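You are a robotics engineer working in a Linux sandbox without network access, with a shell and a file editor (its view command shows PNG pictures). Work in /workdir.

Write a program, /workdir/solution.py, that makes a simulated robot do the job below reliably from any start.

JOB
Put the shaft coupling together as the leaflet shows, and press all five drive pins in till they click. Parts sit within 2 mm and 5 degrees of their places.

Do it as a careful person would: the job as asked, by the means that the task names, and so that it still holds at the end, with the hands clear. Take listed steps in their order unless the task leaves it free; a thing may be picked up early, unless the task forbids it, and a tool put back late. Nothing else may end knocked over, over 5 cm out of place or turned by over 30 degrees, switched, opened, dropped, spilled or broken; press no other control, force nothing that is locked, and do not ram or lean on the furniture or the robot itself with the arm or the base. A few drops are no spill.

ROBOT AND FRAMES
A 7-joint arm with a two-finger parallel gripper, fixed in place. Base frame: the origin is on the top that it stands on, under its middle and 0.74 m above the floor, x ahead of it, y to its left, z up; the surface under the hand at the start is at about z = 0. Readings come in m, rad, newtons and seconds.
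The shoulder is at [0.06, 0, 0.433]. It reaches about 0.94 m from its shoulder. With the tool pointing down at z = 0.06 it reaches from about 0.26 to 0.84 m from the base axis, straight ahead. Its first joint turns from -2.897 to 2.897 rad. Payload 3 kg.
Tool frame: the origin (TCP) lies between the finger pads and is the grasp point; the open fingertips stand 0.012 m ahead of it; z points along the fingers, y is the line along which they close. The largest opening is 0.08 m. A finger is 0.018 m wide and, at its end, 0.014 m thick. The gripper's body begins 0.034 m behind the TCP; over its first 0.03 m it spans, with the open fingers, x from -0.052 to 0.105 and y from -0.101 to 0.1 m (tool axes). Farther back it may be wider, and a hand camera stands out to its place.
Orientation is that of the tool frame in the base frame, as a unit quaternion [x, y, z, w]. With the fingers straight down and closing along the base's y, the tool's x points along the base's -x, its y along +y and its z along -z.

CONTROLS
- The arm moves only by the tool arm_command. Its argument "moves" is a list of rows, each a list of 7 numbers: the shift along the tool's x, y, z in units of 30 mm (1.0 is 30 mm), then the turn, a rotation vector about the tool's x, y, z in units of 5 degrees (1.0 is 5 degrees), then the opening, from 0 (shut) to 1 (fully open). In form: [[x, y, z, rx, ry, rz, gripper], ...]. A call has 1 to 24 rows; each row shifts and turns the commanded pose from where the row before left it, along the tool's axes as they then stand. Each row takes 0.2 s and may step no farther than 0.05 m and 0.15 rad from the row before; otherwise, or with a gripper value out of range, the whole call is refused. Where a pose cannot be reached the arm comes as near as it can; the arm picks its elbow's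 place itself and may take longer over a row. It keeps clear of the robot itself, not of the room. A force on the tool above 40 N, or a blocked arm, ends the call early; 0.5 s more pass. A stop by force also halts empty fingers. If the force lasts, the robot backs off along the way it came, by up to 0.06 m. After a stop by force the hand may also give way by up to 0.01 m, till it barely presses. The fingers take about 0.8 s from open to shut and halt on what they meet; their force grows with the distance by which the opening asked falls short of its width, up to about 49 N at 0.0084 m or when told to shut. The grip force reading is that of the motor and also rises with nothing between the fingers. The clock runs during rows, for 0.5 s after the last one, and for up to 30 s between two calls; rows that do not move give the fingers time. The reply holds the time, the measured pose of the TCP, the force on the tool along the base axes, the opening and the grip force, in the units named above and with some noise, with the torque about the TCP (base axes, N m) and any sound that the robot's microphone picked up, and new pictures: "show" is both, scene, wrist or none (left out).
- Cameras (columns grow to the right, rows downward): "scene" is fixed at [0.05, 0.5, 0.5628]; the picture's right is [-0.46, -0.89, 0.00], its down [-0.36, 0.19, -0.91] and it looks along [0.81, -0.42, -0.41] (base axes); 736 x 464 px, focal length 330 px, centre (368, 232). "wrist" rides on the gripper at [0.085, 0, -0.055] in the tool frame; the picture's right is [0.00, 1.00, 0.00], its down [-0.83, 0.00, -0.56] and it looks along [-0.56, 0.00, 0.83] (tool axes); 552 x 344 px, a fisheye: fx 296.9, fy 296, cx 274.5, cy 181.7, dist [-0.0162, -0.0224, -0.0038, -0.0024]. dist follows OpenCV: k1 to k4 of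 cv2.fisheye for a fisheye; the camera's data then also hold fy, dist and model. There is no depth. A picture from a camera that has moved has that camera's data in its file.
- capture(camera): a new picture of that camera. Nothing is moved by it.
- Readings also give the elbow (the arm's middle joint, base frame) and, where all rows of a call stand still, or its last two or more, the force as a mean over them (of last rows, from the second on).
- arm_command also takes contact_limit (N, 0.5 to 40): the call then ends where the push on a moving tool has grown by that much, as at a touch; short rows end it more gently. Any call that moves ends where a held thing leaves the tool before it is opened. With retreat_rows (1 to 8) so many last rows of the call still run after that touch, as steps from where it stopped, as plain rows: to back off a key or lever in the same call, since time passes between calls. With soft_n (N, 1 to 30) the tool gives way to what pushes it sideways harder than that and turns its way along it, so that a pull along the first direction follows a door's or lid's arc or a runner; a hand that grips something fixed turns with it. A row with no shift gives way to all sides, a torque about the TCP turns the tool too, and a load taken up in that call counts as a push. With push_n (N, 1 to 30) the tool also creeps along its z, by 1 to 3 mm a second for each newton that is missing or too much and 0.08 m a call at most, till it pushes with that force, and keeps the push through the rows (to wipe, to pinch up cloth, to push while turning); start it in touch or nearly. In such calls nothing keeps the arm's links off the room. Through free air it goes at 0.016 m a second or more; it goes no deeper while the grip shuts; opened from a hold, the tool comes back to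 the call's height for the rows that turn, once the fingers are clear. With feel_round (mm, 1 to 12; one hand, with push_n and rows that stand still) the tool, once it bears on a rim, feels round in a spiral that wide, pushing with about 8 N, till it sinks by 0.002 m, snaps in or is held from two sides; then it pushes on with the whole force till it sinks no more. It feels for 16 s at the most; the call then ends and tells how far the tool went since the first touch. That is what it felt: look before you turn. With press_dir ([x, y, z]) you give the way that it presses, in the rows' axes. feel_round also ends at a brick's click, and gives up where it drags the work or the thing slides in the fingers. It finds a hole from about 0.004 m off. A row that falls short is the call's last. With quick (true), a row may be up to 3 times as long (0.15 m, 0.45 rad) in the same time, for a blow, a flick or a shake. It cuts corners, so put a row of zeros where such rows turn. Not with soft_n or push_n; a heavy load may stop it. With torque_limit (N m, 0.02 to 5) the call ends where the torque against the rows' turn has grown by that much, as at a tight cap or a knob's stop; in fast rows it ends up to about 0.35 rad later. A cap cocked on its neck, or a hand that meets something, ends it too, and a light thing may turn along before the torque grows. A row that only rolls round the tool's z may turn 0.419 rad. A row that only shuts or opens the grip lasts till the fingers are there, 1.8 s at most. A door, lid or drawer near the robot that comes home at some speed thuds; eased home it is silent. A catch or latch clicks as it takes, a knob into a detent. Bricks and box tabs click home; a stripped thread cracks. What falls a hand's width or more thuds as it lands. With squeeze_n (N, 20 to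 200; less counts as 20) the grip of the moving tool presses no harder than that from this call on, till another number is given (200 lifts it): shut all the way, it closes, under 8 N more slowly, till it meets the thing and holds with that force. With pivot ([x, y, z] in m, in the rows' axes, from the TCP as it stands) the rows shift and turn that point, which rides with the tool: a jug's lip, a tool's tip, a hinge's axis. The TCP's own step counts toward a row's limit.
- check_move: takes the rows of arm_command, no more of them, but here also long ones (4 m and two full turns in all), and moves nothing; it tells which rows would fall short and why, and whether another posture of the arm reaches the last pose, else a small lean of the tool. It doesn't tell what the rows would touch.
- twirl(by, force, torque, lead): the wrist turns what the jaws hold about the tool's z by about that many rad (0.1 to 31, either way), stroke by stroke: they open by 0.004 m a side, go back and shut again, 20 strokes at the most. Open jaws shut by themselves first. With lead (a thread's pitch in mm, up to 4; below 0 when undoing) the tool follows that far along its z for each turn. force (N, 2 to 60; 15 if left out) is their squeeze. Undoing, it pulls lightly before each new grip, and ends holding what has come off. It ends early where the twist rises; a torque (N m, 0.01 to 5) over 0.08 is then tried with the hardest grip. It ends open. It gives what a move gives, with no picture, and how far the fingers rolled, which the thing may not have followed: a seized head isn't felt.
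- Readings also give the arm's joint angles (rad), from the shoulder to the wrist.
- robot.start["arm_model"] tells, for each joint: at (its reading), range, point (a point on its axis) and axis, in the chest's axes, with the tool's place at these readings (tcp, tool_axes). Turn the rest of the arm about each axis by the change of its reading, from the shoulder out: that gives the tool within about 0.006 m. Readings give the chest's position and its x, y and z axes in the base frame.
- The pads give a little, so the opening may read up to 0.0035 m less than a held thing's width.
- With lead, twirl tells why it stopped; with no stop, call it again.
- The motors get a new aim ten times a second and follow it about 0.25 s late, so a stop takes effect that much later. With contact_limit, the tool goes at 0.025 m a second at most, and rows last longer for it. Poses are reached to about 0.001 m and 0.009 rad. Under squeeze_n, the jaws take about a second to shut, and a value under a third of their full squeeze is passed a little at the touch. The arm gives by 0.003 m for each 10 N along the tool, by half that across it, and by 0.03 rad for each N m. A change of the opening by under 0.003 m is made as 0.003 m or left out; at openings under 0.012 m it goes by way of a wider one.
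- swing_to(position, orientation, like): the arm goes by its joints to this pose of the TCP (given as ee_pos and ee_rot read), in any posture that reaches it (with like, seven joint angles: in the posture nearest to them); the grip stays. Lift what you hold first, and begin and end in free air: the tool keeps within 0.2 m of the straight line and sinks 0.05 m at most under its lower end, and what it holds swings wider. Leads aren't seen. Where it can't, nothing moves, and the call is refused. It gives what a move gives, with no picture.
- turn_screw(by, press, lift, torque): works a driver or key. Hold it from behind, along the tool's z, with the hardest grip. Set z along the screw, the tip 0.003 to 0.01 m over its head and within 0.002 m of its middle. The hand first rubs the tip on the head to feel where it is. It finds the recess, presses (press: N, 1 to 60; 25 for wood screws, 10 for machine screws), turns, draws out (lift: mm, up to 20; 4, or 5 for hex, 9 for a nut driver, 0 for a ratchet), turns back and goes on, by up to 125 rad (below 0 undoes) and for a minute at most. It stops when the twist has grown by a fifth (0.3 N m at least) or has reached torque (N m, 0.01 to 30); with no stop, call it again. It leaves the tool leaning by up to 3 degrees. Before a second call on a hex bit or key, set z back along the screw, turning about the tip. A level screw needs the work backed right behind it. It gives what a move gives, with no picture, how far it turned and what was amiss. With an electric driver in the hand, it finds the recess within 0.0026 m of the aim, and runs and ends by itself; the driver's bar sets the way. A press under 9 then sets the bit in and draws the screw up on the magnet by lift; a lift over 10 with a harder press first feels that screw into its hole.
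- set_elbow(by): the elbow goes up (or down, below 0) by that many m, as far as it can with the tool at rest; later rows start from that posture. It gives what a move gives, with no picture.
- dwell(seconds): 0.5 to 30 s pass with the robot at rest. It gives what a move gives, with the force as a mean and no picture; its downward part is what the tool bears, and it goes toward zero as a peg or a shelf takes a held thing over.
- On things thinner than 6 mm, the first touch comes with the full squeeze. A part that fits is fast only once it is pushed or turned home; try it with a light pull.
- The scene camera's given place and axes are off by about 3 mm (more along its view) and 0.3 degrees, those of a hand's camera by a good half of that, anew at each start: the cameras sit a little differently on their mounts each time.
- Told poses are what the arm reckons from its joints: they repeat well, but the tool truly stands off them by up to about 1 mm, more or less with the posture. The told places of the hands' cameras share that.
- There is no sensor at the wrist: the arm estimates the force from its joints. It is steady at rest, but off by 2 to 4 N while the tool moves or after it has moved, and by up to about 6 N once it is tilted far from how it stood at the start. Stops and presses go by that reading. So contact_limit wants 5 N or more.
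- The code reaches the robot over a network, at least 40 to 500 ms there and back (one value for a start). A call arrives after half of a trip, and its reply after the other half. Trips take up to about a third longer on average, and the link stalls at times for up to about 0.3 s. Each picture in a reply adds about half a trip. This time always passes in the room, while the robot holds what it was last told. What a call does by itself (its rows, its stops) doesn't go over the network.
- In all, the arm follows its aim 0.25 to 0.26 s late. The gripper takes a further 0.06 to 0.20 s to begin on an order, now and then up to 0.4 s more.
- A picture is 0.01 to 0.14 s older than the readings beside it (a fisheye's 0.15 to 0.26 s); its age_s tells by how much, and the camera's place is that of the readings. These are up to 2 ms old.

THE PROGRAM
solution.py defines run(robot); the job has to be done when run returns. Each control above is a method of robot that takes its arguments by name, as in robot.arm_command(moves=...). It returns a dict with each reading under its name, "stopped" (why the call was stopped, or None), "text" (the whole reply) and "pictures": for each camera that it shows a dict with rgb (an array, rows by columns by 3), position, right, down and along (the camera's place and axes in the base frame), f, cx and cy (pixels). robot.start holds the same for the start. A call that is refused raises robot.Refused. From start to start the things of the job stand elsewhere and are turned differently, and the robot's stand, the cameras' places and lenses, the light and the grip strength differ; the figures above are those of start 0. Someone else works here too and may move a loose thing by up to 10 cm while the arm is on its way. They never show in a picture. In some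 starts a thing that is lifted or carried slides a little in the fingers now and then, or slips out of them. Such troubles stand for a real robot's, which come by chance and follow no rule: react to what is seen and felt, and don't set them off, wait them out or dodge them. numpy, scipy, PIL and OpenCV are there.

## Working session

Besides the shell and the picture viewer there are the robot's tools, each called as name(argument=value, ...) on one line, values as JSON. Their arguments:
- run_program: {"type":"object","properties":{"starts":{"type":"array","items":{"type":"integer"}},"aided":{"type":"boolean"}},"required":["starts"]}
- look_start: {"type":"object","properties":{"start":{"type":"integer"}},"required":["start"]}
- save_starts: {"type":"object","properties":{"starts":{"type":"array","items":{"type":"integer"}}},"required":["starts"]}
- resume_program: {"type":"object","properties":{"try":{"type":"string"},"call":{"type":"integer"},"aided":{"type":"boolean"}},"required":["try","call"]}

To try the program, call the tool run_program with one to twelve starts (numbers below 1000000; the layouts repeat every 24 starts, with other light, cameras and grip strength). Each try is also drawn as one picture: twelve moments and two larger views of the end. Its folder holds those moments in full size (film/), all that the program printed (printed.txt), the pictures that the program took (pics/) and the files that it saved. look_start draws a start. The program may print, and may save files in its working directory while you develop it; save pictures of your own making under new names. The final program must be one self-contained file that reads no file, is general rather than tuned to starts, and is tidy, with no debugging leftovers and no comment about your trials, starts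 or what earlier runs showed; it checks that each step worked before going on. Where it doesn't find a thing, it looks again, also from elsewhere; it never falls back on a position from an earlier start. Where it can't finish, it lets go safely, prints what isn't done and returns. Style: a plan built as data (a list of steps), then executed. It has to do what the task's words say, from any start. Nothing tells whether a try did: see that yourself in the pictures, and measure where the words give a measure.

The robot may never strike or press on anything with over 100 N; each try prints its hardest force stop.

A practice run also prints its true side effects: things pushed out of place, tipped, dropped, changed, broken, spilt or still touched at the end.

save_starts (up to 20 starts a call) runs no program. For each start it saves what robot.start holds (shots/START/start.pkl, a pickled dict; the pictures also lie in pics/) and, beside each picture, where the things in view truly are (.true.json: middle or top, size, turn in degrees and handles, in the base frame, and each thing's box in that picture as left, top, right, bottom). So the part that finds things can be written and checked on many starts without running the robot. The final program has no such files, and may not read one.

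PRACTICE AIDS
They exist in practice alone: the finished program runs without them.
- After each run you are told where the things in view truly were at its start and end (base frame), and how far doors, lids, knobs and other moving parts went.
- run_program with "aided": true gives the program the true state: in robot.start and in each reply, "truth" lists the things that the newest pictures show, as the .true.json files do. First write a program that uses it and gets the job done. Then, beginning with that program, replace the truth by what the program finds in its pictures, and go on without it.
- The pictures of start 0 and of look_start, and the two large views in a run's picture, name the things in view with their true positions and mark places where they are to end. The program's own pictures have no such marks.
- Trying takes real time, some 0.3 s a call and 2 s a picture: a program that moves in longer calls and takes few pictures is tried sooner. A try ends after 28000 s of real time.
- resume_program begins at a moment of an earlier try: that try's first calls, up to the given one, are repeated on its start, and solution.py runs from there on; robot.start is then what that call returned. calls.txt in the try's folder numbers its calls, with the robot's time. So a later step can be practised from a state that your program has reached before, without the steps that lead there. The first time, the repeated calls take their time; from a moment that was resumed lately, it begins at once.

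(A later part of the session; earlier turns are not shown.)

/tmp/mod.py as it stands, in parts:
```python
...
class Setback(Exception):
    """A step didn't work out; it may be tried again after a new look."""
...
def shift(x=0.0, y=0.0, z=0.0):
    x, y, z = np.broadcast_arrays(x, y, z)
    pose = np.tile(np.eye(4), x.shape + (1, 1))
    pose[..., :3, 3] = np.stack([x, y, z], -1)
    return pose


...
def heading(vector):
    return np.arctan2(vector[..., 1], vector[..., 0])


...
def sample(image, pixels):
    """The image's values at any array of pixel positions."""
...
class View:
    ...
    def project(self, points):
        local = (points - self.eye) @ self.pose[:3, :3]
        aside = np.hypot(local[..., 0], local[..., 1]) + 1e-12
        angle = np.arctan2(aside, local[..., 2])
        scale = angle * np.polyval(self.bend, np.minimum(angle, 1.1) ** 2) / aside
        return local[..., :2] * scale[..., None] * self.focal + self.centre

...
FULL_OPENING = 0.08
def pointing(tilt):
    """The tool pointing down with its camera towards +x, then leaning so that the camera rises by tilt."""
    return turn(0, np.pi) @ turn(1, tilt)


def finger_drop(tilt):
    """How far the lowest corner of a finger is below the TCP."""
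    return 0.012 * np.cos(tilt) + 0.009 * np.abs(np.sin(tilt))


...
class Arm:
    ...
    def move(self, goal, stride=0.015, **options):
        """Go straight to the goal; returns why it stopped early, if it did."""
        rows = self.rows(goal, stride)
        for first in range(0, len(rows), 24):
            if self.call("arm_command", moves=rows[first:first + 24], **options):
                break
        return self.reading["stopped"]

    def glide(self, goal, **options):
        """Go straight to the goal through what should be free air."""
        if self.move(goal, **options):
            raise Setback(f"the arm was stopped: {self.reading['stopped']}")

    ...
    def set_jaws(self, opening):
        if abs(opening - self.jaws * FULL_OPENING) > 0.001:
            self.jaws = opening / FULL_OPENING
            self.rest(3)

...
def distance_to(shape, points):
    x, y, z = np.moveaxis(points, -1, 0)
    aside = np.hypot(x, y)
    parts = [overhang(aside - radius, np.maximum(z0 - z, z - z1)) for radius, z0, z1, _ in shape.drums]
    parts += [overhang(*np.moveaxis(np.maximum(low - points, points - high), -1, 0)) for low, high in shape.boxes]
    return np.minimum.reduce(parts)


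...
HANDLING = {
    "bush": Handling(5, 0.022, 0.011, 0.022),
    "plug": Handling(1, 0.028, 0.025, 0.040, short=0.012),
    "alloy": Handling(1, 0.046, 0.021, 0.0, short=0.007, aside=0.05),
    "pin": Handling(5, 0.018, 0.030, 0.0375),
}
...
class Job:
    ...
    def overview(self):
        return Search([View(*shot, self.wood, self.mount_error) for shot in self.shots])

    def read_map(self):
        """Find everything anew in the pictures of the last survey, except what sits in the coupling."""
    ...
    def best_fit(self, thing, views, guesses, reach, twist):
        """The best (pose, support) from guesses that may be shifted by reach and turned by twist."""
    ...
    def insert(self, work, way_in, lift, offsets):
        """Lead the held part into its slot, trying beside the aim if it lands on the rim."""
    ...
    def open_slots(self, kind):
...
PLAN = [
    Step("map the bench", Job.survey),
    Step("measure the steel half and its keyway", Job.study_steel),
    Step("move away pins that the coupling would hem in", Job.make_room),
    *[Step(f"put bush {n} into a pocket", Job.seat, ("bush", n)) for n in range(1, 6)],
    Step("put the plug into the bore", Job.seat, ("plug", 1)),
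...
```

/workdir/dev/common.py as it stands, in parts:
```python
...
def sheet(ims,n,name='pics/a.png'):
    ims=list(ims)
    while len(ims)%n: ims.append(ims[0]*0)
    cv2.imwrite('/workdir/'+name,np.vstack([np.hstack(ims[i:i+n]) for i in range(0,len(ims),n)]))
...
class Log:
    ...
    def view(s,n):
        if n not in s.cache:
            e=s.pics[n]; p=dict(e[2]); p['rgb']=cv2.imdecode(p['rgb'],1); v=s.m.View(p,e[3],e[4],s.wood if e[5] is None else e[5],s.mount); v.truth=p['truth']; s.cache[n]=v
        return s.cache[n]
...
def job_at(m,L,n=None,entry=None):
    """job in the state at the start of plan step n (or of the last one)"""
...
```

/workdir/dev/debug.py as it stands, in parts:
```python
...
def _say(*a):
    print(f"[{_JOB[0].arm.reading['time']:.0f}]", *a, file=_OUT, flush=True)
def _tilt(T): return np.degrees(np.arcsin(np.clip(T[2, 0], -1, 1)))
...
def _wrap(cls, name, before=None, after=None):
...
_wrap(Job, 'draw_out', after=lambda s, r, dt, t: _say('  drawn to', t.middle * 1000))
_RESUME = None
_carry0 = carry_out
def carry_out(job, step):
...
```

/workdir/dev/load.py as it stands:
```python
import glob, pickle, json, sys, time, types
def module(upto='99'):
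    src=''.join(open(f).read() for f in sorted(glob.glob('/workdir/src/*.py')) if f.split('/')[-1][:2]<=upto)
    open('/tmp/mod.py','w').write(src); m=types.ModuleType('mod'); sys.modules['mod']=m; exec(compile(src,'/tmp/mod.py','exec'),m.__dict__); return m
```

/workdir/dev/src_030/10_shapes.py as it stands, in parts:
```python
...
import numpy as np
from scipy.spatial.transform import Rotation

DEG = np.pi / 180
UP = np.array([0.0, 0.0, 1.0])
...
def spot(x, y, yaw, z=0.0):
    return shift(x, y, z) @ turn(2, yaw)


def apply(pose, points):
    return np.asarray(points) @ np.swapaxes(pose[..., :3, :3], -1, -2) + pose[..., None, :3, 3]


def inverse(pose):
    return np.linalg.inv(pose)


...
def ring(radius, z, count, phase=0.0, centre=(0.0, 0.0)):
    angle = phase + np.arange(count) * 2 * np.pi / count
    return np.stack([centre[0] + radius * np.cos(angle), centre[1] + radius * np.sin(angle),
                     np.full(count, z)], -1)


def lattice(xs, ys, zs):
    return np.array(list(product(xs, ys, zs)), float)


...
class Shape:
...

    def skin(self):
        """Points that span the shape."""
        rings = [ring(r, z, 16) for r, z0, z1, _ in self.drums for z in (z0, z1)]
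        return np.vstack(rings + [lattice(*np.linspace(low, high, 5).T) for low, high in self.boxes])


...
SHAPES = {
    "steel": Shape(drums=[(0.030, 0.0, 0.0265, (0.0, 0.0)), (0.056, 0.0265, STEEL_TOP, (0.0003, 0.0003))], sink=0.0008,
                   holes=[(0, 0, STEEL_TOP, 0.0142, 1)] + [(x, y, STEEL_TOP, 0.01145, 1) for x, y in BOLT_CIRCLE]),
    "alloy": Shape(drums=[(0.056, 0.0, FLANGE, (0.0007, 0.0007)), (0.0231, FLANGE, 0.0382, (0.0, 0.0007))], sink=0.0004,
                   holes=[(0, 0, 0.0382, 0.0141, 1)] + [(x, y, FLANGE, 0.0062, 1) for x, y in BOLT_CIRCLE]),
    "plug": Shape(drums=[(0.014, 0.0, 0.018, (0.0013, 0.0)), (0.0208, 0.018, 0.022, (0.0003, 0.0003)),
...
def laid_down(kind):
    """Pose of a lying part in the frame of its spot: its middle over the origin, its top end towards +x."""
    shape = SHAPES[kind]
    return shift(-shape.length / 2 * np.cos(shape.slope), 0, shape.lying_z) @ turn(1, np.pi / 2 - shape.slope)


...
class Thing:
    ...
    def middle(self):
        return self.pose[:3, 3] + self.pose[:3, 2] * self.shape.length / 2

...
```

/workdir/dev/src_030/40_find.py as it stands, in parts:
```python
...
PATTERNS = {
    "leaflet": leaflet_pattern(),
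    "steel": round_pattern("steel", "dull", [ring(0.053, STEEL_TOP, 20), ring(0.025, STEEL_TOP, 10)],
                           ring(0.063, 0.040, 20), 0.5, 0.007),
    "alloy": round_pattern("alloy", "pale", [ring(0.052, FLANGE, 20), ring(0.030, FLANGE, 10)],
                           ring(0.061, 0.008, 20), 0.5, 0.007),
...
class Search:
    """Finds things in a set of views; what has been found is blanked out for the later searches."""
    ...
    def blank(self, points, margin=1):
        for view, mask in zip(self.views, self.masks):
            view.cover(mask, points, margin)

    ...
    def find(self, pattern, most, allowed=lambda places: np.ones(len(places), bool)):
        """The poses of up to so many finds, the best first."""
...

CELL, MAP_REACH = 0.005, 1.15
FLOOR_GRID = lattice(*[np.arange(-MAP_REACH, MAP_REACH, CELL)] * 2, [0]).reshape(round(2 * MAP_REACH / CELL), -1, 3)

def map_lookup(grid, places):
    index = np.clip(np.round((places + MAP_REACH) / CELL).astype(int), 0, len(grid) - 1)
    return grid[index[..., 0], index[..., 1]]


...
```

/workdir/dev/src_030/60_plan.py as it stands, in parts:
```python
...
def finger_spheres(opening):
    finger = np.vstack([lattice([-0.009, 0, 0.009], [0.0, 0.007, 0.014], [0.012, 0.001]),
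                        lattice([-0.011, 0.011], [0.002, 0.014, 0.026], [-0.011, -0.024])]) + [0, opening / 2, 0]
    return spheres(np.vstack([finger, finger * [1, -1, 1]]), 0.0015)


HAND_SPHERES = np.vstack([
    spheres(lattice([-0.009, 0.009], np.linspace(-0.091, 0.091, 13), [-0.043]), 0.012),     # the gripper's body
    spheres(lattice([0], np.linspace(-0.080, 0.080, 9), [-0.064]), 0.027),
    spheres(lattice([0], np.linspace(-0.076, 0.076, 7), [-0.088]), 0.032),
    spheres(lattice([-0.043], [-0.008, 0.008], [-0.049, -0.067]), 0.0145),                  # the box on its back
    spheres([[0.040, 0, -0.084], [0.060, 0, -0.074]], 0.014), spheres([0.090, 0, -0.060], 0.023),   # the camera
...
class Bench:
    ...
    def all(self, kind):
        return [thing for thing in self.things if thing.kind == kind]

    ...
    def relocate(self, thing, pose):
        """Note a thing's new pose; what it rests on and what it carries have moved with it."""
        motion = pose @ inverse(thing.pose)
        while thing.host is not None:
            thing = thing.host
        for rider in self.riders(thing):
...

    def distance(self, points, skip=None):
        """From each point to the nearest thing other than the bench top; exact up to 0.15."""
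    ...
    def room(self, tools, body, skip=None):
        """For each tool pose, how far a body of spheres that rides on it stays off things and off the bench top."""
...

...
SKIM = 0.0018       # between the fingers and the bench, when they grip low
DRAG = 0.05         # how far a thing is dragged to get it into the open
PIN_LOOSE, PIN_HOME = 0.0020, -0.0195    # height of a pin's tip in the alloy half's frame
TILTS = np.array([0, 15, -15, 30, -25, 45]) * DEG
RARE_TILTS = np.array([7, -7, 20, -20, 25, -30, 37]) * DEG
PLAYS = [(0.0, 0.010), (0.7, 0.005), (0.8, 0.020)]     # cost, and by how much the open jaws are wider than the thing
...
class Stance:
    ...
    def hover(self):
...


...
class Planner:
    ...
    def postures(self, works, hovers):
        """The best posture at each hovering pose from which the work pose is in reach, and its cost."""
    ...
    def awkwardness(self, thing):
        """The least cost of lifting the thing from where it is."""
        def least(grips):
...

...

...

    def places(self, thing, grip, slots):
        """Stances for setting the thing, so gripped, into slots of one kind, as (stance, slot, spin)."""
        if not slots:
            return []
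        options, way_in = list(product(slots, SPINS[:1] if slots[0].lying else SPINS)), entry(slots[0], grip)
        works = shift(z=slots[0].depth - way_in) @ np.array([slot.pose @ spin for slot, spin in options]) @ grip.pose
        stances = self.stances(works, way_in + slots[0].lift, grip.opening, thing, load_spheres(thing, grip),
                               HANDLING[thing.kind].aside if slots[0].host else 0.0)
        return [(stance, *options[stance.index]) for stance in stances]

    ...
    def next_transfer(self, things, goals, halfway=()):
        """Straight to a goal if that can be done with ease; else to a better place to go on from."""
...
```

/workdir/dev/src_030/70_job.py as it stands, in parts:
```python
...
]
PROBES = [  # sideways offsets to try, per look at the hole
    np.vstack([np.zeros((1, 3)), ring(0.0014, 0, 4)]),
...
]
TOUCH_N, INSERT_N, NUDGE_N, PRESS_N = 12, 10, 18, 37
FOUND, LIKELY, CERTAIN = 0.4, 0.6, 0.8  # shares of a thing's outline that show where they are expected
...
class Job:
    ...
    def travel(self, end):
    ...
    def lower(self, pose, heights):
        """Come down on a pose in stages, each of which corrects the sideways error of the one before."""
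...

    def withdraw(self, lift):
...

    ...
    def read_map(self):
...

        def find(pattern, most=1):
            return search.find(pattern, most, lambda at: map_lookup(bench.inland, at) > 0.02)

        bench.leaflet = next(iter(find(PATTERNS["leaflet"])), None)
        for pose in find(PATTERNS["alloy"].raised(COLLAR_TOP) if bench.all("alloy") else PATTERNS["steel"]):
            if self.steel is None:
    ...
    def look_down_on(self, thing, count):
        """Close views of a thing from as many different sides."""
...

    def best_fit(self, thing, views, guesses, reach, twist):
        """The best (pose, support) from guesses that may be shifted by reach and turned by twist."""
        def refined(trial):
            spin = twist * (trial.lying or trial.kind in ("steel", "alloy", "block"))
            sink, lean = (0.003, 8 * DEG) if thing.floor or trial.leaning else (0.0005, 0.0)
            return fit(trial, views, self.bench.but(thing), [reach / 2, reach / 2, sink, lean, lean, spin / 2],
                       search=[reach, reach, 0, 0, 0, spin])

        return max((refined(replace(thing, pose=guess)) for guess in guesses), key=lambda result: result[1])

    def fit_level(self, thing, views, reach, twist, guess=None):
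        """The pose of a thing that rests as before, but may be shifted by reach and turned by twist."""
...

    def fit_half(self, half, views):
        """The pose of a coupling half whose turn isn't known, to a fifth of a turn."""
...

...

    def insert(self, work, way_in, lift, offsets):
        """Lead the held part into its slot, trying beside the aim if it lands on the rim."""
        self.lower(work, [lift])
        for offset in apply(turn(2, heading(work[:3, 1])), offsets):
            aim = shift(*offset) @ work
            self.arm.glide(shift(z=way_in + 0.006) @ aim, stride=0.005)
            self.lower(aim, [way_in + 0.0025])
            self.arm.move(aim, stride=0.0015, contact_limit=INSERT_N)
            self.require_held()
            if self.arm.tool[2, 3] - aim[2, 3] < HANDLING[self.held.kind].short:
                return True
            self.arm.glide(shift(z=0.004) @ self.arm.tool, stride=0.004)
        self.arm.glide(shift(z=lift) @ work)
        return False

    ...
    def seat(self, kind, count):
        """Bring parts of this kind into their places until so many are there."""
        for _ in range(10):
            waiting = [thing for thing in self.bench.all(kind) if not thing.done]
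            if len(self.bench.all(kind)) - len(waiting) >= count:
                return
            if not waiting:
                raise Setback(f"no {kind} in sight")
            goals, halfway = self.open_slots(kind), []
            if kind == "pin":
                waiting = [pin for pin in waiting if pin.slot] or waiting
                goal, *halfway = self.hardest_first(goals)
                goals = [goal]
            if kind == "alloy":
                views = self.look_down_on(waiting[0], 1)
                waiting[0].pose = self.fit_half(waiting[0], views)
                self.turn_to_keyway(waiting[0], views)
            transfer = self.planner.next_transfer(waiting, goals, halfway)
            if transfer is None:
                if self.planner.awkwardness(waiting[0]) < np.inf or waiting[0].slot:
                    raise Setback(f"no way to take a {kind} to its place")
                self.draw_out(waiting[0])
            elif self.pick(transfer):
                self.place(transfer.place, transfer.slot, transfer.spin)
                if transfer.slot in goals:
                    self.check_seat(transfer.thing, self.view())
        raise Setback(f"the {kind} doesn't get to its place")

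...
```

View /workdir/pics/a.png

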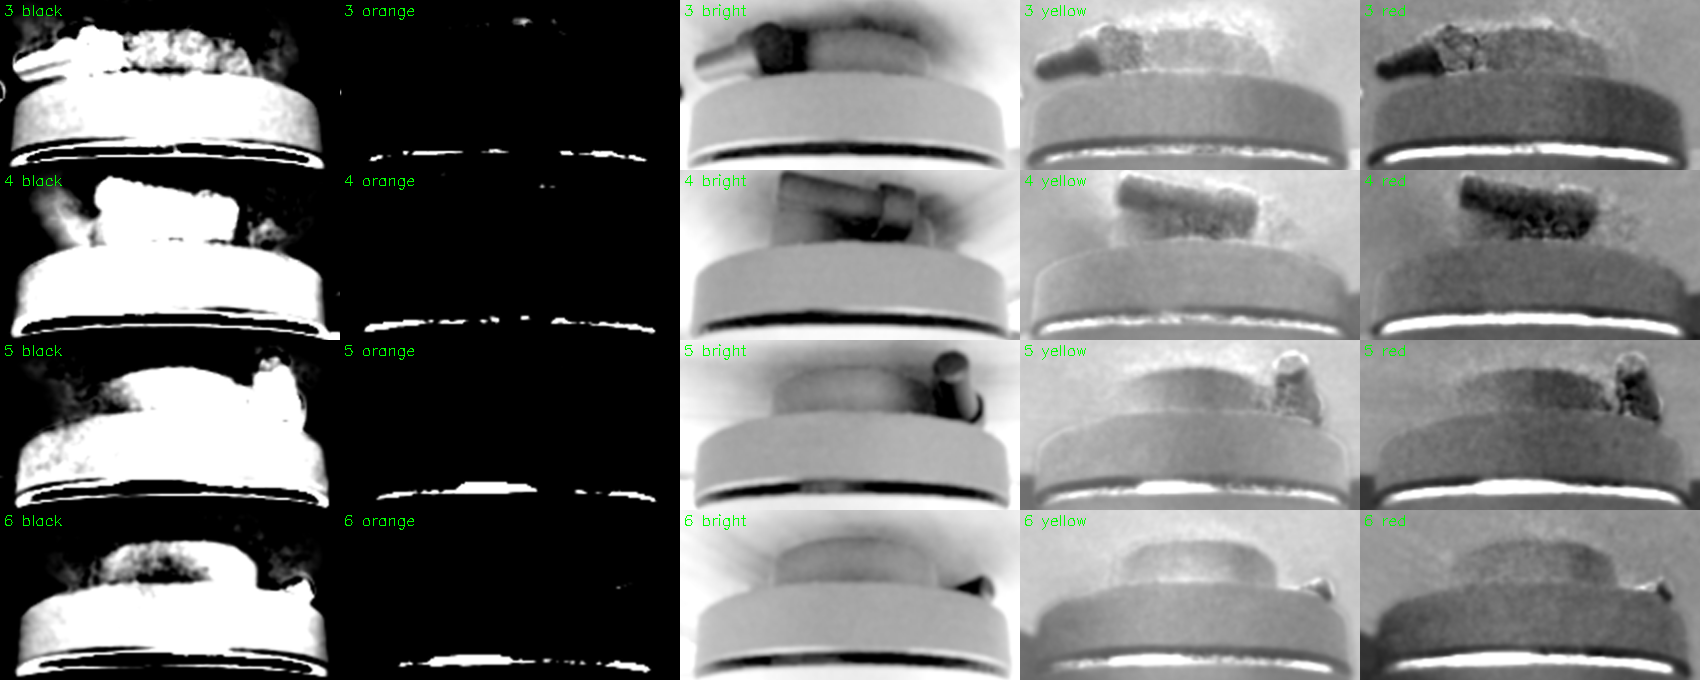

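```bash
cd /workdir && export OMP_NUM_THREADS=1; cat > /tmp/ed1.py <<'EOF'
p='/workdir/src/40_find.py'; s=open(p).read()
s=s.replace('''CELL, MAP_REACH = 0.005, 1.15
''','''def find_under_flange(kind, views, steel, known):
    """The pose of a part beside the steel half's hub, whose colour shows past the known things; None if none does."""
    search, shape = Search(views), SHAPES[kind]
    for thing in known:
        for part in [Shape(drums=[drum]) for drum in thing.shape.drums] or [thing.shape]:
            search.blank(apply(thing.pose, part.skin(40)), 2)
    evidence = [mask * (3 * view.classes[PATTERNS[kind].colour] - 2) for view, mask in zip(views, search.masks)]
    body = np.vstack([ring(0.75 * radius, z, 6) for radius, z0, z1, _ in shape.drums
                      for z in np.linspace(z0 + 0.002, z1 - 0.002, int((z1 - z0) / 0.01) + 1)])

    def best(places, rest):
        points = apply(spot(*places.T) @ rest, body)
        scores = sum(sample(image, view.project(points)).mean(1) for view, image in zip(views, evidence))
        scores[distance_to(steel.shape, apply(inverse(steel.pose), points)).min(1) < 0] = -np.inf
        return scores.max(), places[scores.argmax()]

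    places = np.vstack([ring(radius, 0, 72, centre=steel.pose[:2, 3]) for radius in np.arange(0.037, 0.068, 0.004)])
    finds = []
    for rest, yaws in [(laid_down(kind), 24)] + [(np.eye(4), 1)] * (kind == "bush"):
        for yaw in np.arange(yaws) * 15 * DEG:
            score, place = best(places + yaw * UP, rest)
            for stride in (0.002, 0.001, 0.001):
                score, place = best(place + stride * lattice([0, -1, 1], [0, -1, 1], [0, -50, 50]), rest)
            finds.append((score, spot(*place) @ rest))
    score, pose = max(finds, key=lambda find: find[0])
    print("score", score)
    return pose if score > 0.3 else None


CELL, MAP_REACH = 0.005, 1.15
''')
open(p,'w').write(s)
p='/workdir/src/10_shapes.py'; s=open(p).read()
s=s.replace('''    def skin(self):''','''    def skin(self, count=16):''').replace("ring(r, z, 16) for r, z0","ring(r, z, count) for r, z0")
open(p,'w').write(s)
EOF
python /tmp/ed1.py; cat > /tmp/t32.py <<'EOF'
import sys; sys.path.insert(0,'/workdir/dev')
from common import *
import itertools
m=module('70'); globals().update({k:v for k,v in m.__dict__.items() if not k.startswith('__')})
def test(run,kind,ns,truth):
    L=Log(m,run); j=job_at(m,L); V=[L.view(n) for n in ns]
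    t0=time.time(); p=find_under_flange(kind,V,j.steel,j.bench.things)
    if p is None: print(ns,None); return
    t=Thing(kind,p); print(ns,(t.middle[:2]-truth)*1000,round(t.yaw/DEG),t.lying,round(time.time()-t0,1))
    q,s=j.best_fit(t,V,[p],0.003,5*DEG); u=Thing(kind,q); print('   fit',round(s,2),(u.middle[:2]-truth)*1000,round(u.yaw/DEG))
if __name__=='__main__':
    L=Log(m,'034_start52'); tr=[x for x in L.view(4).truth if x['name'][:5]=='drive']; print([(x['centre'],x['yaw']) for x in tr])
    T=min((np.array(x['centre'][:2]) for x in tr),key=lambda c:np.linalg.norm(c-[.375,.465]))
    for ns in ([2,3,4,5,6],[3,4,5,6],[2,3,5],[2,4],[2,5,6],[2,6],[2,3]): test('034_start52','pin',ns,T)
    test('032_start52','pin',[6,7,9,11,13],T); test('032_start52','bush',[6,7,9,11,13],T)
EOF
python /tmp/t32.py
```

```text
[([0.263, 0.158, 0.008], -39.0), ([0.303, 0.437, 0.008], 24.0), ([0.375, 0.465, 0.008], -101.0), ([0.527, 0.038, 0.008], -14.0), ([0.367, 0.04, 0.008], -103.0)]
score 1.4498016
[2, 3, 4, 5, 6] [ 1.15 -1.99] 11 True 0.8
   fit 0.69 [-0.93 -0.42] 14
score 1.4498016
[3, 4, 5, 6] [ 1.15 -1.99] 11 True 0.7
   fit 0.69 [-0.93 -0.42] 14
score 1.2738078
[2, 3, 5] [ 4.15 -0.99] 15 True 0.5
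   fit 0.64 [-0.66 -0.31] 15
score 0.28166097
[2, 4] None
score 0.8941588
[2, 5, 6] [5.46 2.38] -162 True 0.4
   fit 0.36 [5.56 3.35] -162
score 0.11606019
[2, 6] None
score 0.793381
[2, 3] [-1.02 -1.64] 15 True 0.4
   fit 0.8 [-2.43 -0.68] 15
score -0.57262284
[6, 7, 9, 11, 13] None
score -0.59722227
[6, 7, 9, 11, 13] None
```

```bash
cd /workdir && export OMP_NUM_THREADS=1; cat > /tmp/ed2.py <<'EOF'
p='/workdir/src/40_find.py'; s=open(p).read()
s=s.replace('''    print("score", score)
    return pose if score > 0.3 else None''','''    return pose if score > 0.1 else None''')
open(p,'w').write(s)

p='/workdir/src/60_plan.py'; s=open(p).read()
s=s.replace('''DRAG = 0.05         # how far a thing is dragged to get it into the open
''','''DRAG = 0.05         # how far a thing is dragged to get it into the open
SHOVE = 0.04        # how far the coupling is pushed to get it off a thing
SHOVE_OPENING = 0.03
''')
s=s.replace('''    def places(self, thing, grip, slots):''','''    def shove(self, steel, thing):
        """How to push the coupling by its rim off a thing under its flange: (stance beside it, its displacement)."""
        riders, rated = self.bench.riders(steel), []
        rest = replace(self.bench, things=[other for other in self.bench.things if other not in riders])
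        tilt, body = np.array([10, 20, 30, 40]) * DEG, np.vstack([finger_spheres(SHOVE_OPENING), HAND_SPHERES])
        for swerve in np.array([0, 20, -20, 40, -40, 60, -60]) * DEG:
            frame = spot(*steel.pose[:2, 3], heading(steel.middle - thing.middle) + swerve)
            step = shift(*SHOVE * frame[:3, 0])
            touching = frame @ shift(-0.064 - 0.008 * np.sin(tilt), 0, 0.029 + finger_drop(tilt)) @ pointing(tilt)
            skin = apply(step @ steel.pose, steel.shape.skin())
            if rest.distance(skin, thing).min() < 0.005 or map_lookup(rest.inland, skin[:, :2]).min() < 0.02:
                continue
            ends = step @ touching
            extra = np.where(rest.room(ends, body)[0] > 0.002, self.postures(ends, touching)[1], np.inf)
            stances = self.stances(shift(*-0.012 * frame[:3, 0]) @ touching, 0.04, SHOVE_OPENING, extra=extra)
            later = replace(rest, things=rest.things + [replace(rider, pose=step @ rider.pose) for rider in riders])
            rated += [(stance.cost + min(Planner(later, self.arm).awkwardness(thing), 20.0) + 2 * abs(swerve),
                       stance, ends[stance.index], step) for stance in stances[:1]]
        if not rated:
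            raise Setback(f"no way to push the coupling off the {thing.kind}")
        return min(rated, key=lambda option: option[0])[1:]

    def places(self, thing, grip, slots):''')
s=s.replace("(stance beside it, its displacement)","(stance, last pose, displacement)")
open(p,'w').write(s)

p='/workdir/src/70_job.py'; s=open(p).read()
s=s.replace('''PROBES = [''','''LOW_LOOKS = np.array([shift(reach, 0, height) @ pointing(lean * DEG) for reach, height, lean in     # under the flange
                      [(0.11, 0.065, -20), (0.11, 0.060, -8), (0.14, 0.080, -12), (0.11, 0.060, 2)]])
PROBES = [''')
s=s.replace('''    def best_fit(self''','''    def look_under(self):
        """Views from low down, all round the steel half."""
        self.arm.set_jaws(FULL_OPENING)
        body, views = np.vstack([finger_spheres(FULL_OPENING), HAND_SPHERES]), []
        for azimuth in np.arange(0, 360, 45) + 15 * (self.surveys % 3):
            tools = spot(*self.steel.pose[:2, 3], azimuth * DEG) @ LOW_LOOKS
            joints, cost = self.planner.postures(tools, tools)
            usable = (cost < 4.0) & (self.bench.room(tools, body)[0] > 0.015)
            if usable.any():
                with suppress(Impasse):
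                    self.travel(joints[usable.argmax()])
                    views.append(self.view())
        return views

    def best_fit(self''')
s=s.replace('''    def insert(self, work''','''    def under_flange(self, thing):
        x, y, z = thing.middle - self.steel.pose[:3, 3]
        return np.hypot(x, y) < 0.06 and z < 0.02

    def uncover(self, kind):
        """Look under the flange for a part of this kind, and push the coupling off it; False if none shows there."""
        views = self.look_down_on(self.steel, 1)
        self.bench.relocate(self.top, self.fit_level(self.top, views, 0.012, 8 * DEG))
        known = [thing for thing in self.bench.things if not self.under_flange(thing) or thing.kind != kind]
        pose = find_under_flange(kind, views + self.look_under(), self.steel, known)
        if pose is None:
            return False
        self.bench.things = known + [Thing(kind, pose)]
        stance, end, step = self.planner.shove(self.steel, self.bench.things[-1])
        self.arm.set_jaws(SHOVE_OPENING)
        self.hover(stance)
        self.lower(stance.work, (stance.lift, 0.0))
        stuck = self.arm.move(end, stride=0.003, contact_limit=SHOVE_N)
        self.bench.relocate(self.steel, step @ self.steel.pose)
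        self.arm.glide(shift(*-0.3 * step[:3, 3]) @ self.arm.tool, stride=0.004)
        self.withdraw(stance.lift)
        if stuck:
            raise Setback("the coupling doesn't slide")
        self.bench.relocate(self.top, self.fit_half(self.top, self.look_down_on(self.steel, 1)))
        return True

    def insert(self, work''')
s=s.replace("TOUCH_N, INSERT_N, NUDGE_N, PRESS_N = 12, 10, 18, 37","TOUCH_N, INSERT_N, NUDGE_N, SHOVE_N, PRESS_N = 12, 10, 18, 32, 37")
s=s.replace('''                return
            if not waiting:
''','''                return
            if kind in ("bush", "pin") and all(map(self.under_flange, waiting)) and self.uncover(kind):
                continue
            if not waiting:
''')
open(p,'w').write(s)

p='/workdir/dev/debug.py'; s=open(p).read()
s=s.replace("_RESUME = None\n","""_wrap(Planner, 'shove', after=lambda s, r, dt, st, t: _say(f'SHOVE off {t.kind} at {t.middle * 1000} cost {r[0].cost:.1f} tilt {_tilt(r[1]):.0f} step {r[2][:3, 3] * 1000} {dt:.0f}s'))
_wrap(Job, 'look_under', after=lambda s, r, dt: _say('  low views', [v.number for v in r]))
_wrap(Job, 'uncover', after=lambda s, r, dt, k: _say('  uncover', r, s.steel.pose[:3, 3] * 1000))
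_RESUME = None
""")
open(p,'w').write(s)
EOF
python /tmp/ed2.py; cat > /tmp/t33.py <<'EOF'
import sys; sys.path.insert(0,'/workdir/dev')
from common import *
m=module('70'); globals().update({k:v for k,v in m.__dict__.items() if not k.startswith('__')})
for r in sys.argv[1:]:
    L=Log(m,'021_start'+r); j=job_at(m,L,17); j.bench.things=[t for t in j.bench.things if t.slot or t.kind!='pin']; out=[]; t0=time.time()
    body=np.vstack([finger_spheres(FULL_OPENING), HAND_SPHERES]); looks=''
    for az in np.arange(0,360,45):
        tools = spot(*j.steel.pose[:2, 3], az * DEG) @ LOW_LOOKS
        joints, cost = j.planner.postures(tools, tools); usable = (cost < 4.0) & (j.bench.room(tools, body)[0] > 0.015)
        looks+=str(usable.argmax()) if usable.any() else '-'
        t=Thing('pin',spot(*j.steel.pose[:2,3],az*DEG)@spot(0.04,0,np.pi/2)@laid_down('pin')); j.bench.things.append(t)
        try:
            st,end,step=j.planner.shove(j.steel,t)
            p=j.steel.pose; j.bench.relocate(j.steel,step@p); a=j.planner.awkwardness(t); j.bench.relocate(j.steel,p)
            out.append(f'{st.cost:.1f}/{a:.1f}')
        except Setback as e: out.append('--')
        j.bench.things.remove(t)
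    print(r,j.steel.pose[:2,3],looks,out,round(time.time()-t0),flush=True)
EOF
(python /tmp/t33.py 43 48 51 52 54 55 &  python /tmp/t33.py 58 61 62 63 69 71; wait)
```

```text
43 [0.72 0.28] --300001 ['3.4/6.4', '3.6/5.8', '0.4/5.0', '0.4/1.8', '0.7/2.0', '0.7/2.0', '0.4/1.8', '0.3/4.4'] 300
58 [0.25 0.38] 00000-10 ['0.3/2.3', '0.1/2.0', '0.1/1.5', '0.3/1.7', '0.9/1.8', '2.4/3.5', '1.4/3.2', '0.9/2.6'] 420
48 [0.75 0.28] ---0000- ['2.6/inf', '2.4/inf', '0.3/5.0', '0.3/1.7', '0.6/1.9', '0.7/1.9', '0.3/1.7', '0.3/6.0'] 219
Still running in the background as job /tmp/bash_jobs.1000/19c0ee94462d (pid 9574).
```

```bash
cat /tmp/bash_jobs.1000/19c0ee94462d/stdout
```

```text
43 [0.72 0.28] --300001 ['3.4/6.4', '3.6/5.8', '0.4/5.0', '0.4/1.8', '0.7/2.0', '0.7/2.0', '0.4/1.8', '0.3/4.4'] 300
58 [0.25 0.38] 00000-10 ['0.3/2.3', '0.1/2.0', '0.1/1.5', '0.3/1.7', '0.9/1.8', '2.4/3.5', '1.4/3.2', '0.9/2.6'] 420
48 [0.75 0.28] ---0000- ['2.6/inf', '2.4/inf', '0.3/5.0', '0.3/1.7', '0.6/1.9', '0.7/1.9', '0.3/1.7', '0.3/6.0'] 219
61 [0.16 0.72] 0---0000 ['1.0/3.1', '1.3/6.3', '3.0/inf', '0.3/5.0', '0.3/1.9', '0.6/1.9', '0.8/2.6', '0.5/1.8'] 280
51 [0.35 0.47] 30000000 ['0.2/2.1', '0.0/2.0', '0.1/1.9', '0.3/1.7', '0.6/1.8', '1.5/2.9', '0.9/2.0', '0.5/1.8'] 343
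62 [0.39 0.17] 00003000 ['0.1/1.6', '0.1/1.5', '0.3/1.6', '0.9/1.8', '3.0/3.2', '2.4/3.8', '0.5/2.0', '0.4/1.7'] 360
```

```bash
cd /workdir && kill -- -$(cat /tmp/bash_jobs.1000/19c0ee94462d/pid); cat > /tmp/ed3.py <<'EOF'
p='/workdir/src/60_plan.py'; s=open(p).read()
s=s.replace('''                       stance, ends[stance.index], step) for stance in stances[:1]]
''','''                       stance, ends[stance.index], step) for stance in stances[:1]]
            if rated and rated[-1][0] < 5.0:
                break
''')
open(p,'w').write(s)
EOF
python /tmp/ed3.py; cat > dev/last_pin.py <<'EOF'

# dev: forget the other loose pins once one is tucked, so that the search starts at once
_read1 = Job.read_map; _OTHERS = [True]
_seat1 = Job.seat
def _seat2(self, kind, count):
    if kind in _TUCKED and _OTHERS[0]:
        _OTHERS[0] = False
        r = self.uncover(kind)
        t = self.bench.things[-1]
        if r:
            tr = self.planner.next_transfer([t], self.open_slots(kind)); _say('after', tr and tr.cost)
    return _seat1(self, kind, count)
for _s in PLAN:
    if _s.action is _seat: _s.action = _seat2
EOF
python dev/resume.py 021_start52 9 12 dev/tuck.py dev/last_pin.py
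```

```text
021_start52 call (0.0, 214)
```

resume_program(try="021_start52", call=214, aided=true)

```text
start 52: the program ran to its end; ended at 829 s after 138 calls; force stops 0; side effects: none; picture: runs/035_start52/film.png
truly, at the start (base frame, m): steel coupling half middle [0.413, 0.374, 0.023], turned -176.0 degrees; centring plug middle [0.308, 0.285, 0.02], turned -137.0 degrees; alloy coupling half middle [0.213, 0.036, 0.019], turned -103.0 degrees; buffer bush middle [0.157, 0.51, 0.01], turned 176.0 degrees; buffer bush middle [0.458, 0.624, 0.01], turned -133.0 degrees; buffer bush middle [0.235, 0.33, 0.01], turned -87.0 degrees; buffer bush middle [0.323, 0.525, 0.01], turned -27.0 degrees; buffer bush middle [0.335, 0.654, 0.01], turned -167.0 degrees; drive pin middle [0.263, 0.158, 0.008], turned -39.0 degrees; drive pin middle [0.303, 0.437, 0.008], turned 24.0 degrees; drive pin middle [0.195, 0.257, 0.008], turned -114.0 degrees; drive pin middle [0.527, 0.038, 0.008], turned -14.0 degrees; drive pin middle [0.367, 0.04, 0.008], turned -103.0 degrees; shaft coupling leaflet middle [0.611, 0.335, 0.133], turned -94.0 degrees; pin block middle [0.43, 0.11, 0.013], turned -90.0 degrees
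truly, at the end (base frame, m): steel coupling half middle [0.415, 0.399, 0.023], turned -170.0 degrees; centring plug middle [0.415, 0.399, 0.048], turned -108.0 degrees; alloy coupling half middle [0.415, 0.399, 0.069], turned -170.0 degrees; buffer bush middle [0.409, 0.36, 0.04], turned -58.0 degrees; drive pin middle [0.263, 0.158, 0.008], turned -39.0 degrees; drive pin middle [0.451, 0.382, 0.052], turned -61.0 degrees; drive pin middle [0.527, 0.038, 0.008], turned -14.0 degrees; drive pin middle [0.367, 0.04, 0.008], turned -103.0 degrees; shaft coupling leaflet middle [0.611, 0.335, 0.133], turned -94.0 degrees; pin block middle [0.43, 0.11, 0.013], turned -90.0 degrees
set pin 1 into its hole: tucked on purpose
```

```bash
cd /workdir && sed -n '/FAULT/,$p' runs/035_start52/trace.txt | cut -c1-200 | grep -v vias | head -50; grep -n "contact_limit': 32" -A3 runs/035_start52/all.txt | cut -c1-230
```

```text
[538] FAULT tucked pin az 120
[577] map 10s steel(0.397,0.428) block(0.429,0.108) pinL(0.304,0.436) pinL(0.525,0.036) pinL(0.262,0.157) pinL(0.365,0.039) pinL(0.723,-0.212) posts 22 leaflet True
[614] map 17s steel(0.397,0.428) block(0.429,0.108) pinL(0.304,0.436) pinL(0.525,0.036) pinL(0.262,0.157) pinL(0.365,0.039) posts 27 leaflet True
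[644]   fit_level alloy v16 sup 0.94 d [-0.18  0.56 -0.04] r [-0.    0.   -0.16] TRUE-ERR [-1.64 -0.1   0.18] yaw -0.5 
[644]   stock pin []
[644] map 15s steel(0.397,0.428) block(0.429,0.108) pinL(0.304,0.436) pinL(0.525,0.036) pinL(0.262,0.157) pinL(0.365,0.039) posts 27 leaflet True
[666]   fit_level alloy v17 sup 0.92 d [-0.14  0.1  -0.28] r [-0.    0.   -0.02] TRUE-ERR [-1.78 -0.   -0.1 ] yaw -0.5 
[712]   low views [18, 19, 20, 21, 22]
[712] SHOVE off pin at [375.67 463.02   7.8 ] cost 0.3 tilt 30 step [ 21.15 -33.95   0.  ] 3s
[746]   fit_level alloy v23 sup 0.97 d [-3.53  4.48 -0.2 ] r [-0.    0.    2.26] TRUE-ERR [-1.15 -0.47 -0.3 ] yaw 0.1 
[746]   uncover True [414.82 399.1   -0.4 ]
[746] PLAN w43 pin at [375.67 463.02   7.8 ] -> bench cost 2.4 (0.5,0.1) tilts 45,45 q [ 1.13  1.14  0.01  1.24 -0.38  1.47 -0.36] [ 1.63  1.17  0.01  1.17 -0.33  1.52 -0.32] 4.3s
[746] after 2.44480376719913
[746] PLAN w18 pin at [304.27 435.86   7.8 ] -> alloy2 cost 2.9 (0.4,1.8) tilts 45,-39 q [ 1.23  0.64  0.01  2.36 -2.16  0.7  -0.18] [ 0.61  0.49 -0.04  2.18  1.12  0.8  -2.45] 0.5s
[759]   fit_level pin v24 sup 0.99 d [ 0.33 -1.52  0.02] r [ 0.   -0.    0.11] TRUE-ERR [-1.17 -0.54 -0.17] 
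[759]   fit_level pin v24 sup 0.99 d [-2.44  0.59  0.02] r [ 0.   -0.    2.42] TRUE-ERR [-1.16 -0.55 -0.18] 
[759]   fit_level pin v24 sup 0.33 d [-0.72 -2.03 -0.1 ] r [ 0.    0.   -4.15] TRUE-ERR [-2.22 -1.05 -0.3 ] 
[770]   pick True 0.0167
[780]   measure_grip pin v25 sup 0.95 d [0.26 0.22 0.09] r [-0.    0.14  0.  ] TRUE-ERR [-0.67 -0.71  0.46] 
[780]   measure_grip pin v25 sup 0.95 d [ 0.41  0.22 -0.04] r [-0.   -0.27  0.  ] TRUE-ERR [-0.58 -0.88  0.47] 
[780]   fit_level alloy v25 sup 0.97 d [-0.19 -0.24  0.32] r [-0.    0.    0.03] TRUE-ERR [-1.34 -0.71  0.02] yaw 0.1 
[789]   insert True way 10.0 off [0.4  0.42 0.48] F [-1.2, -2.5, -0.6]
[796]   fit_seated pin v26 sup 0.91 d [ 0.18  0.18 -0.09] r [-0.45 -0.14  0.  ] TRUE-ERR [-1.48 -0.61  0.33] 
[796] STEP 11 press pin 1 till it clicks
[803]   fit_level alloy v27 sup 0.95 d [-0.2   0.33 -0.13] r [-0.    0.   -0.02] TRUE-ERR [-1.54 -0.39 -0.12] yaw 0.1 
[824]     arm_command   ['heard: snap'] F [-2.5, -3.2, 10.6] at [450.1 381.7  84.6]
[829]   push True
[829] STEP 12 set pin 2 into its hole
[829] END cpu 73 real 644
91:[733.9] arm_command 18 {'contact_limit': 32} at [379.1 455.6  44.1] F [-2.2, 4.1, 0.7] T [0.37, 0.47, -0.09] o 0.0308 q [ 1.08  0.87 -0.02  1.84 -0.63  0.81 -0.54] 
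92-[735.6] arm_command 4 {} at [375.3 462.1  43.2] F [2.1, -2.3, 0.9] T [0.34, 0.2, -0.03] o 0.0304 q [ 1.09  0.88 -0.02  1.81 -0.62  0.83 -0.54] 
93-[737.4] arm_command 5 {} at [374.5 462.2  82.9] F [1.2, -1.9, -0.3] T [0.27, 0.33, -0.21] o 0.0304 q [ 1.08  0.78 -0.    1.87 -0.61  0.87 -0.56] 
94-[739.1] arm_command 4 {} at [363.2 481.9 122.6] F [0.8, -1.4, -0.6] T [0.21, 0.16, -0.09] o 0.0304 q [ 1.09  0.72  0.03  1.85 -0.58  0.96 -0.58] 
```

```bash
cd /workdir && export OMP_NUM_THREADS=1; cat > /tmp/t34.py <<'EOF'
import sys; sys.path.insert(0,'/workdir/dev')
from common import *
m=module('70'); globals().update({k:v for k,v in m.__dict__.items() if not k.startswith('__')})
ims=[]
for run in sys.argv[2:]:
    L=Log(m,run)
    # surveys: runs of pictures taken high up
    groups=[]; cur=[]
    for e in L.L:
        if e[0]=='pic':
            if abs(e[3][2,3]-0.33)<0.01: cur.append(e[1])
            elif cur: groups.append(cur); cur=[]
    g=groups[0]
    j=job_at(m,L,1); j.steel=None; j.bench.things=[]; j.wood=L.wood; j.mount_error=L.mount
    j.shots=[(dict(L.pics[n][2],rgb=cv2.imdecode(L.pics[n][2]['rgb'],1)),L.pics[n][3],L.pics[n][4]) for n in g]
    HANDLING['pin'].count=6; HANDLING['bush'].count=6
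    j.read_map()
    out=[]
    for k in ('pin','bush'):
        if len(j.bench.all(k))>5:
            t=j.bench.all(k)[-1]; out.append((k,t.middle[:2]))
            V=j.overview().views; v=max(V,key=lambda v:sample(v.clear,v.project(t.middle[None]))[0]/np.linalg.norm(v.eye-t.middle))
            c=v.project(t.middle[None])[0]
            im=cv2.getRectSubPix(cv2.resize(v.rgb[...,::-1].copy(),None,fx=3,fy=3,interpolation=cv2.INTER_CUBIC),(260,260),tuple((c*3).tolist())); cv2.circle(im,(130,130),3,(0,255,0)); cv2.putText(im,run+k,(3,15),0,.5,(0,255,0),1); ims.append(im)
    print(run,len(g),out,flush=True)
if ims: sheet(ims,6,'pics/'+sys.argv[1])
EOF
(python /tmp/t34.py a.png 021_start43 021_start48 021_start51 021_start52 021_start54 021_start55 021_start58 021_start61 021_start62 021_start63 021_start69 021_start71 & python /tmp/t34.py b.png 013_start25 013_start29 013_start32 013_start33 013_start35 013_start42 013_start44 013_start46 008_start26 008_start30 010_start36 010_start40 010_start41; wait)
```

```text
013_start25 7 [('pin', array([ 0.35, -0.6 ]))]
021_start43 7 [('bush', array([0.58, 0.05]))]
013_start29 7 []
021_start48 7 []
013_start32 7 [('pin', array([ 0.72, -0.12]))]
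021_start51 7 [('bush', array([0.4 , 0.75]))]
013_start33 7 []
021_start52 7 []
013_start35 7 []
021_start54 7 []
013_start42 7 []
021_start55 7 []
013_start44 7 [('pin', array([ 0.71, -0.12]))]
021_start58 7 []
013_start46 7 [('pin', array([ 0.39, -0.56]))]
021_start61 7 []
021_start62 7 [('pin', array([ 0.39, -0.57]))]
021_start63 7 []
021_start69 7 []
021_start71 7 []Traceback (most recent call last):
  File "/tmp/t34.py", line 6, in <module>
    L=Log(m,run)
  File "/workdir/dev/common.py", line 45, in __init__
    last=s.pics[max(s.pics)]; s.wood,s.mount=last[5],last[6]; s.cache={}
                ~~~^^^^^^^^
ValueError: max() iterable argument is empty
```

```bash
cd /workdir && export OMP_NUM_THREADS=1; python /tmp/t34.py a.png 021_start43 021_start51 021_start62 013_start25 013_start32 013_start44
```

```text
021_start43 7 [('bush', array([0.58, 0.05]))]
021_start51 7 [('bush', array([0.4 , 0.75]))]
021_start62 7 [('pin', array([ 0.39, -0.57]))]
013_start25 7 [('pin', array([ 0.35, -0.6 ]))]
013_start32 7 [('pin', array([ 0.72, -0.12]))]
013_start44 7 [('pin', array([ 0.71, -0.12]))]
```

View /workdir/pics/a.png

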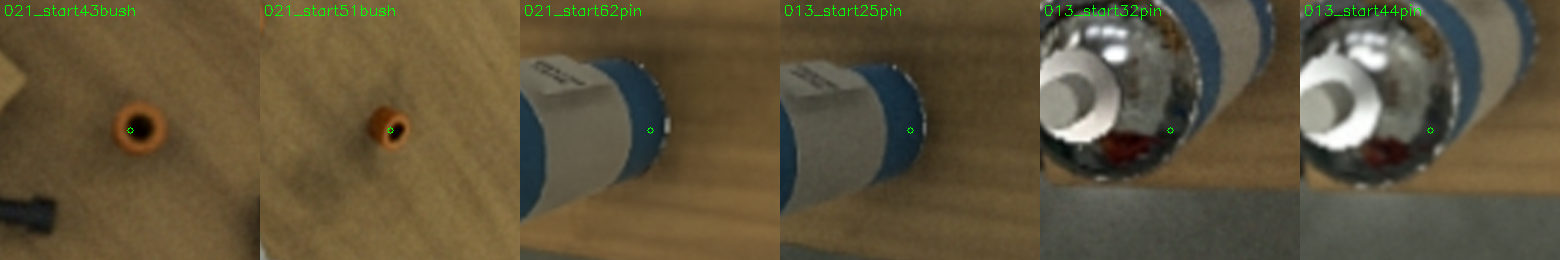

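```bash
cd /workdir && export OMP_NUM_THREADS=1; cat > /tmp/t35.py <<'EOF'
import sys; sys.path.insert(0,'/workdir/dev')
from common import *
m=module('70'); globals().update({k:v for k,v in m.__dict__.items() if not k.startswith('__')})
for run in sys.argv[1:]:
    L=Log(m,run); g=range(1,8)
    j=job_at(m,L,1); j.steel=None; j.bench.things=[]; j.wood=L.wood; j.mount_error=L.mount
    j.shots=[(dict(L.pics[n][2],rgb=cv2.imdecode(L.pics[n][2]['rgb'],1)),L.pics[n][3],L.pics[n][4]) for n in g]
    HANDLING['pin'].count=6; HANDLING['bush'].count=6
    j.read_map()
    print(run)
    for k in ('pin','bush'):
        for t in j.bench.all(k):
            P=j.bench.posts; d=np.linalg.norm(P[:,:2]-t.middle[:2],axis=1)
            print('  ',k,t.middle*1000,t.lying,'posts near',[(round(a*1000),round(h*1000)) for a,h in zip(d,P[:,2]) if a<0.04])
EOF
python /tmp/t35.py 021_start43 021_start51 021_start62 013_start32
```

```text
021_start43
   pin [618.26 -11.32   7.8 ] True posts near []
   pin [814.21 147.38   7.8 ] True posts near []
   pin [464.19  13.83   7.8 ] True posts near []
   pin [631.61 115.46   7.8 ] True posts near []
   pin [ 551.89 -132.25    7.8 ] True posts near []
   bush [602.09 259.15  10.05] False posts near []
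   bush [626.01 456.26  10.05] False posts near []
   bush [668.15 187.55  10.05] False posts near []
   bush [581.41  51.2   10.05] False posts near []
   bush [840.66 252.8   10.05] False posts near []
   bush [581.23  45.44  10.05] False posts near []
021_start51
   pin [312.32 290.66   7.8 ] True posts near []
   pin [305.66 244.     7.8 ] True posts near []
   pin [462.22 556.27   7.8 ] True posts near []
   pin [495.8 112.5   7.8] True posts near []
   pin [477.7   55.13   7.8 ] True posts near []
   bush [234.23 617.61  10.05] False posts near []
   bush [229.86 698.48  10.05] False posts near []
   bush [423.71 607.85  10.05] False posts near []
   bush [404.83 733.24  10.05] False posts near []
   bush [485.35 666.45  10.05] False posts near []
   bush [400.01 753.13  10.05] False posts near []
021_start62
   pin [690.41  -5.91   7.8 ] True posts near []
   pin [289.05  -2.1    7.8 ] True posts near []
   pin [ 429.13 -300.44    7.8 ] True posts near []
   pin [448.7 -44.5   7.8] True posts near []
   pin [567.04 119.17   7.8 ] True posts near []
   pin [ 387.96 -565.1     7.8 ] True posts near [(39, 255), (33, 255), (34, 255), (28, 255), (24, 255), (13, 255)]
   bush [717.17 132.36  10.05] False posts near []
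   bush [525.    10.23  10.05] False posts near []
   bush [555.1  251.92  10.05] False posts near []
   bush [737.89 271.77  10.05] False posts near []
   bush [830.15 316.17  10.05] False posts near []
013_start32
   pin [379.3 579.9   7.8] True posts near []
   pin [381.73  22.76   7.8 ] True posts near []
   pin [426.39 462.41   7.8 ] True posts near []
   pin [497.23 262.38   7.8 ] True posts near []
   pin [209.29 355.69   7.8 ] True posts near []
   pin [ 715.69 -119.49    7.8 ] True posts near [(21, 165), (25, 255)]
   bush [485.07 564.79  10.05] False posts near []
   bush [308.22 638.6   10.05] False posts near []
   bush [340.89 396.55  10.05] False posts near []
   bush [435.06 563.86  10.05] False posts near []
   bush [459.15 659.    10.05] False posts near []
```

```bash
cd /workdir && export OMP_NUM_THREADS=1; cat > /tmp/t36.py <<'EOF'
import sys; sys.path.insert(0,'/workdir/dev')
from common import *
m=module('70'); globals().update({k:v for k,v in m.__dict__.items() if not k.startswith('__')})
n=0
for f in sorted(glob.glob('/workdir/runs/0[123]*/log.pkl')):
    L=pickle.load(open(f,'rb')); seen=set()
    for e in L:
        if e[0]!='map': continue
        n+=1; P=e[3]
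        for k,p in e[1]:
            t=Thing(k,p)
            if k in('pin','bush','plug') and t.middle[2]<0.025 and len(P):
                d=np.linalg.norm(P[:,:2]-t.middle[:2],axis=1); near=[(round(a*1000),round(h*1000)) for a,h in zip(d,P[:,2]) if a<0.045]
                key=(k,)+tuple(np.round(t.middle[:2],2))
                if near and key not in seen: seen.add(key); print(f.split('/')[-2],k,t.middle[:2]*1000,sorted(near)[:5])
print(n,'maps')
EOF
python /tmp/t36.py
```

```text
013_start43 pin [ 552.66 -133.83] [(19, 15)]
021_start51 bush [404.83 730.59] [(40, 15), (42, 15)]
021_start63 pin [485.58 140.85] [(14, 15), (18, 15)]
023_start30 bush [843.81 142.52] [(38, 15), (42, 15)]
024_start30 pin [ 422.59 -527.92] [(19, 255), (28, 255), (32, 255), (38, 255), (43, 255)]
024_start30 pin [ 413.97 -610.7 ] [(21, 255), (21, 255), (41, 255), (42, 255)]
024_start30 pin [ 460.63 -563.74] [(10, 45), (29, 45), (37, 255), (39, 45), (41, 255)]
024_start45 pin [ 457.26 -489.79] [(15, 255), (23, 255), (24, 255), (35, 255), (38, 255)]
024_start45 pin [ 496.42 -537.83] [(35, 15), (39, 45), (41, 255), (42, 255)]
024_start45 pin [ 494.84 -535.88] [(29, 15), (37, 45), (38, 255), (40, 255)]
025_start35 pin [ 675.2  -273.97] [(21, 45), (22, 45), (35, 15), (35, 255), (43, 255)]
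025_start35 pin [ 671.62 -276.96] [(18, 45), (20, 45), (32, 255), (32, 255), (36, 15)]
029_start86 bush [825.84 307.88] [(42, 15)]
035_start52 pin [ 723.15 -212.25] [(28, 255), (36, 45), (36, 255), (45, 255)]
548 maps
```

```bash
cd /workdir && export OMP_NUM_THREADS=1; cat > /tmp/ed4.py <<'EOF'
p='/workdir/src/70_job.py'; s=open(p).read()
s=s.replace('''        def find(pattern, most=1):
            return search.find(pattern, most, lambda at: map_lookup(bench.inland, at) > 0.02)
''','''        def find(pattern, most=1):
            tall = bench.posts[(bench.posts[:, 2] > 0.1) & (pattern.kind == "pin"), :2]  # dark spots there mislead
            return search.find(pattern, most, lambda at: (map_lookup(bench.inland, at) > 0.02)
                               & (cdist(at, tall) > 0.045).all(1))
''')
open(p,'w').write(s)
p='/workdir/src/10_shapes.py'; s=open(p).read()
s=s.replace("from scipy.spatial.transform import Rotation","from scipy.spatial.distance import cdist\nfrom scipy.spatial.transform import Rotation")
open(p,'w').write(s)
EOF
python /tmp/ed4.py; python -c "
import numpy as np
from scipy.spatial.distance import cdist
print((cdist(np.zeros((3,2)),np.zeros((0,2)))>0).all(1), (cdist(np.zeros((0,2)),np.zeros((0,2)))>0).all(1))"
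./build.sh dev && cat dev/tuck.py >> solution.py && python -m py_compile solution.py; rm -rf __pycache__
```

```text
[ True  True  True] []
```

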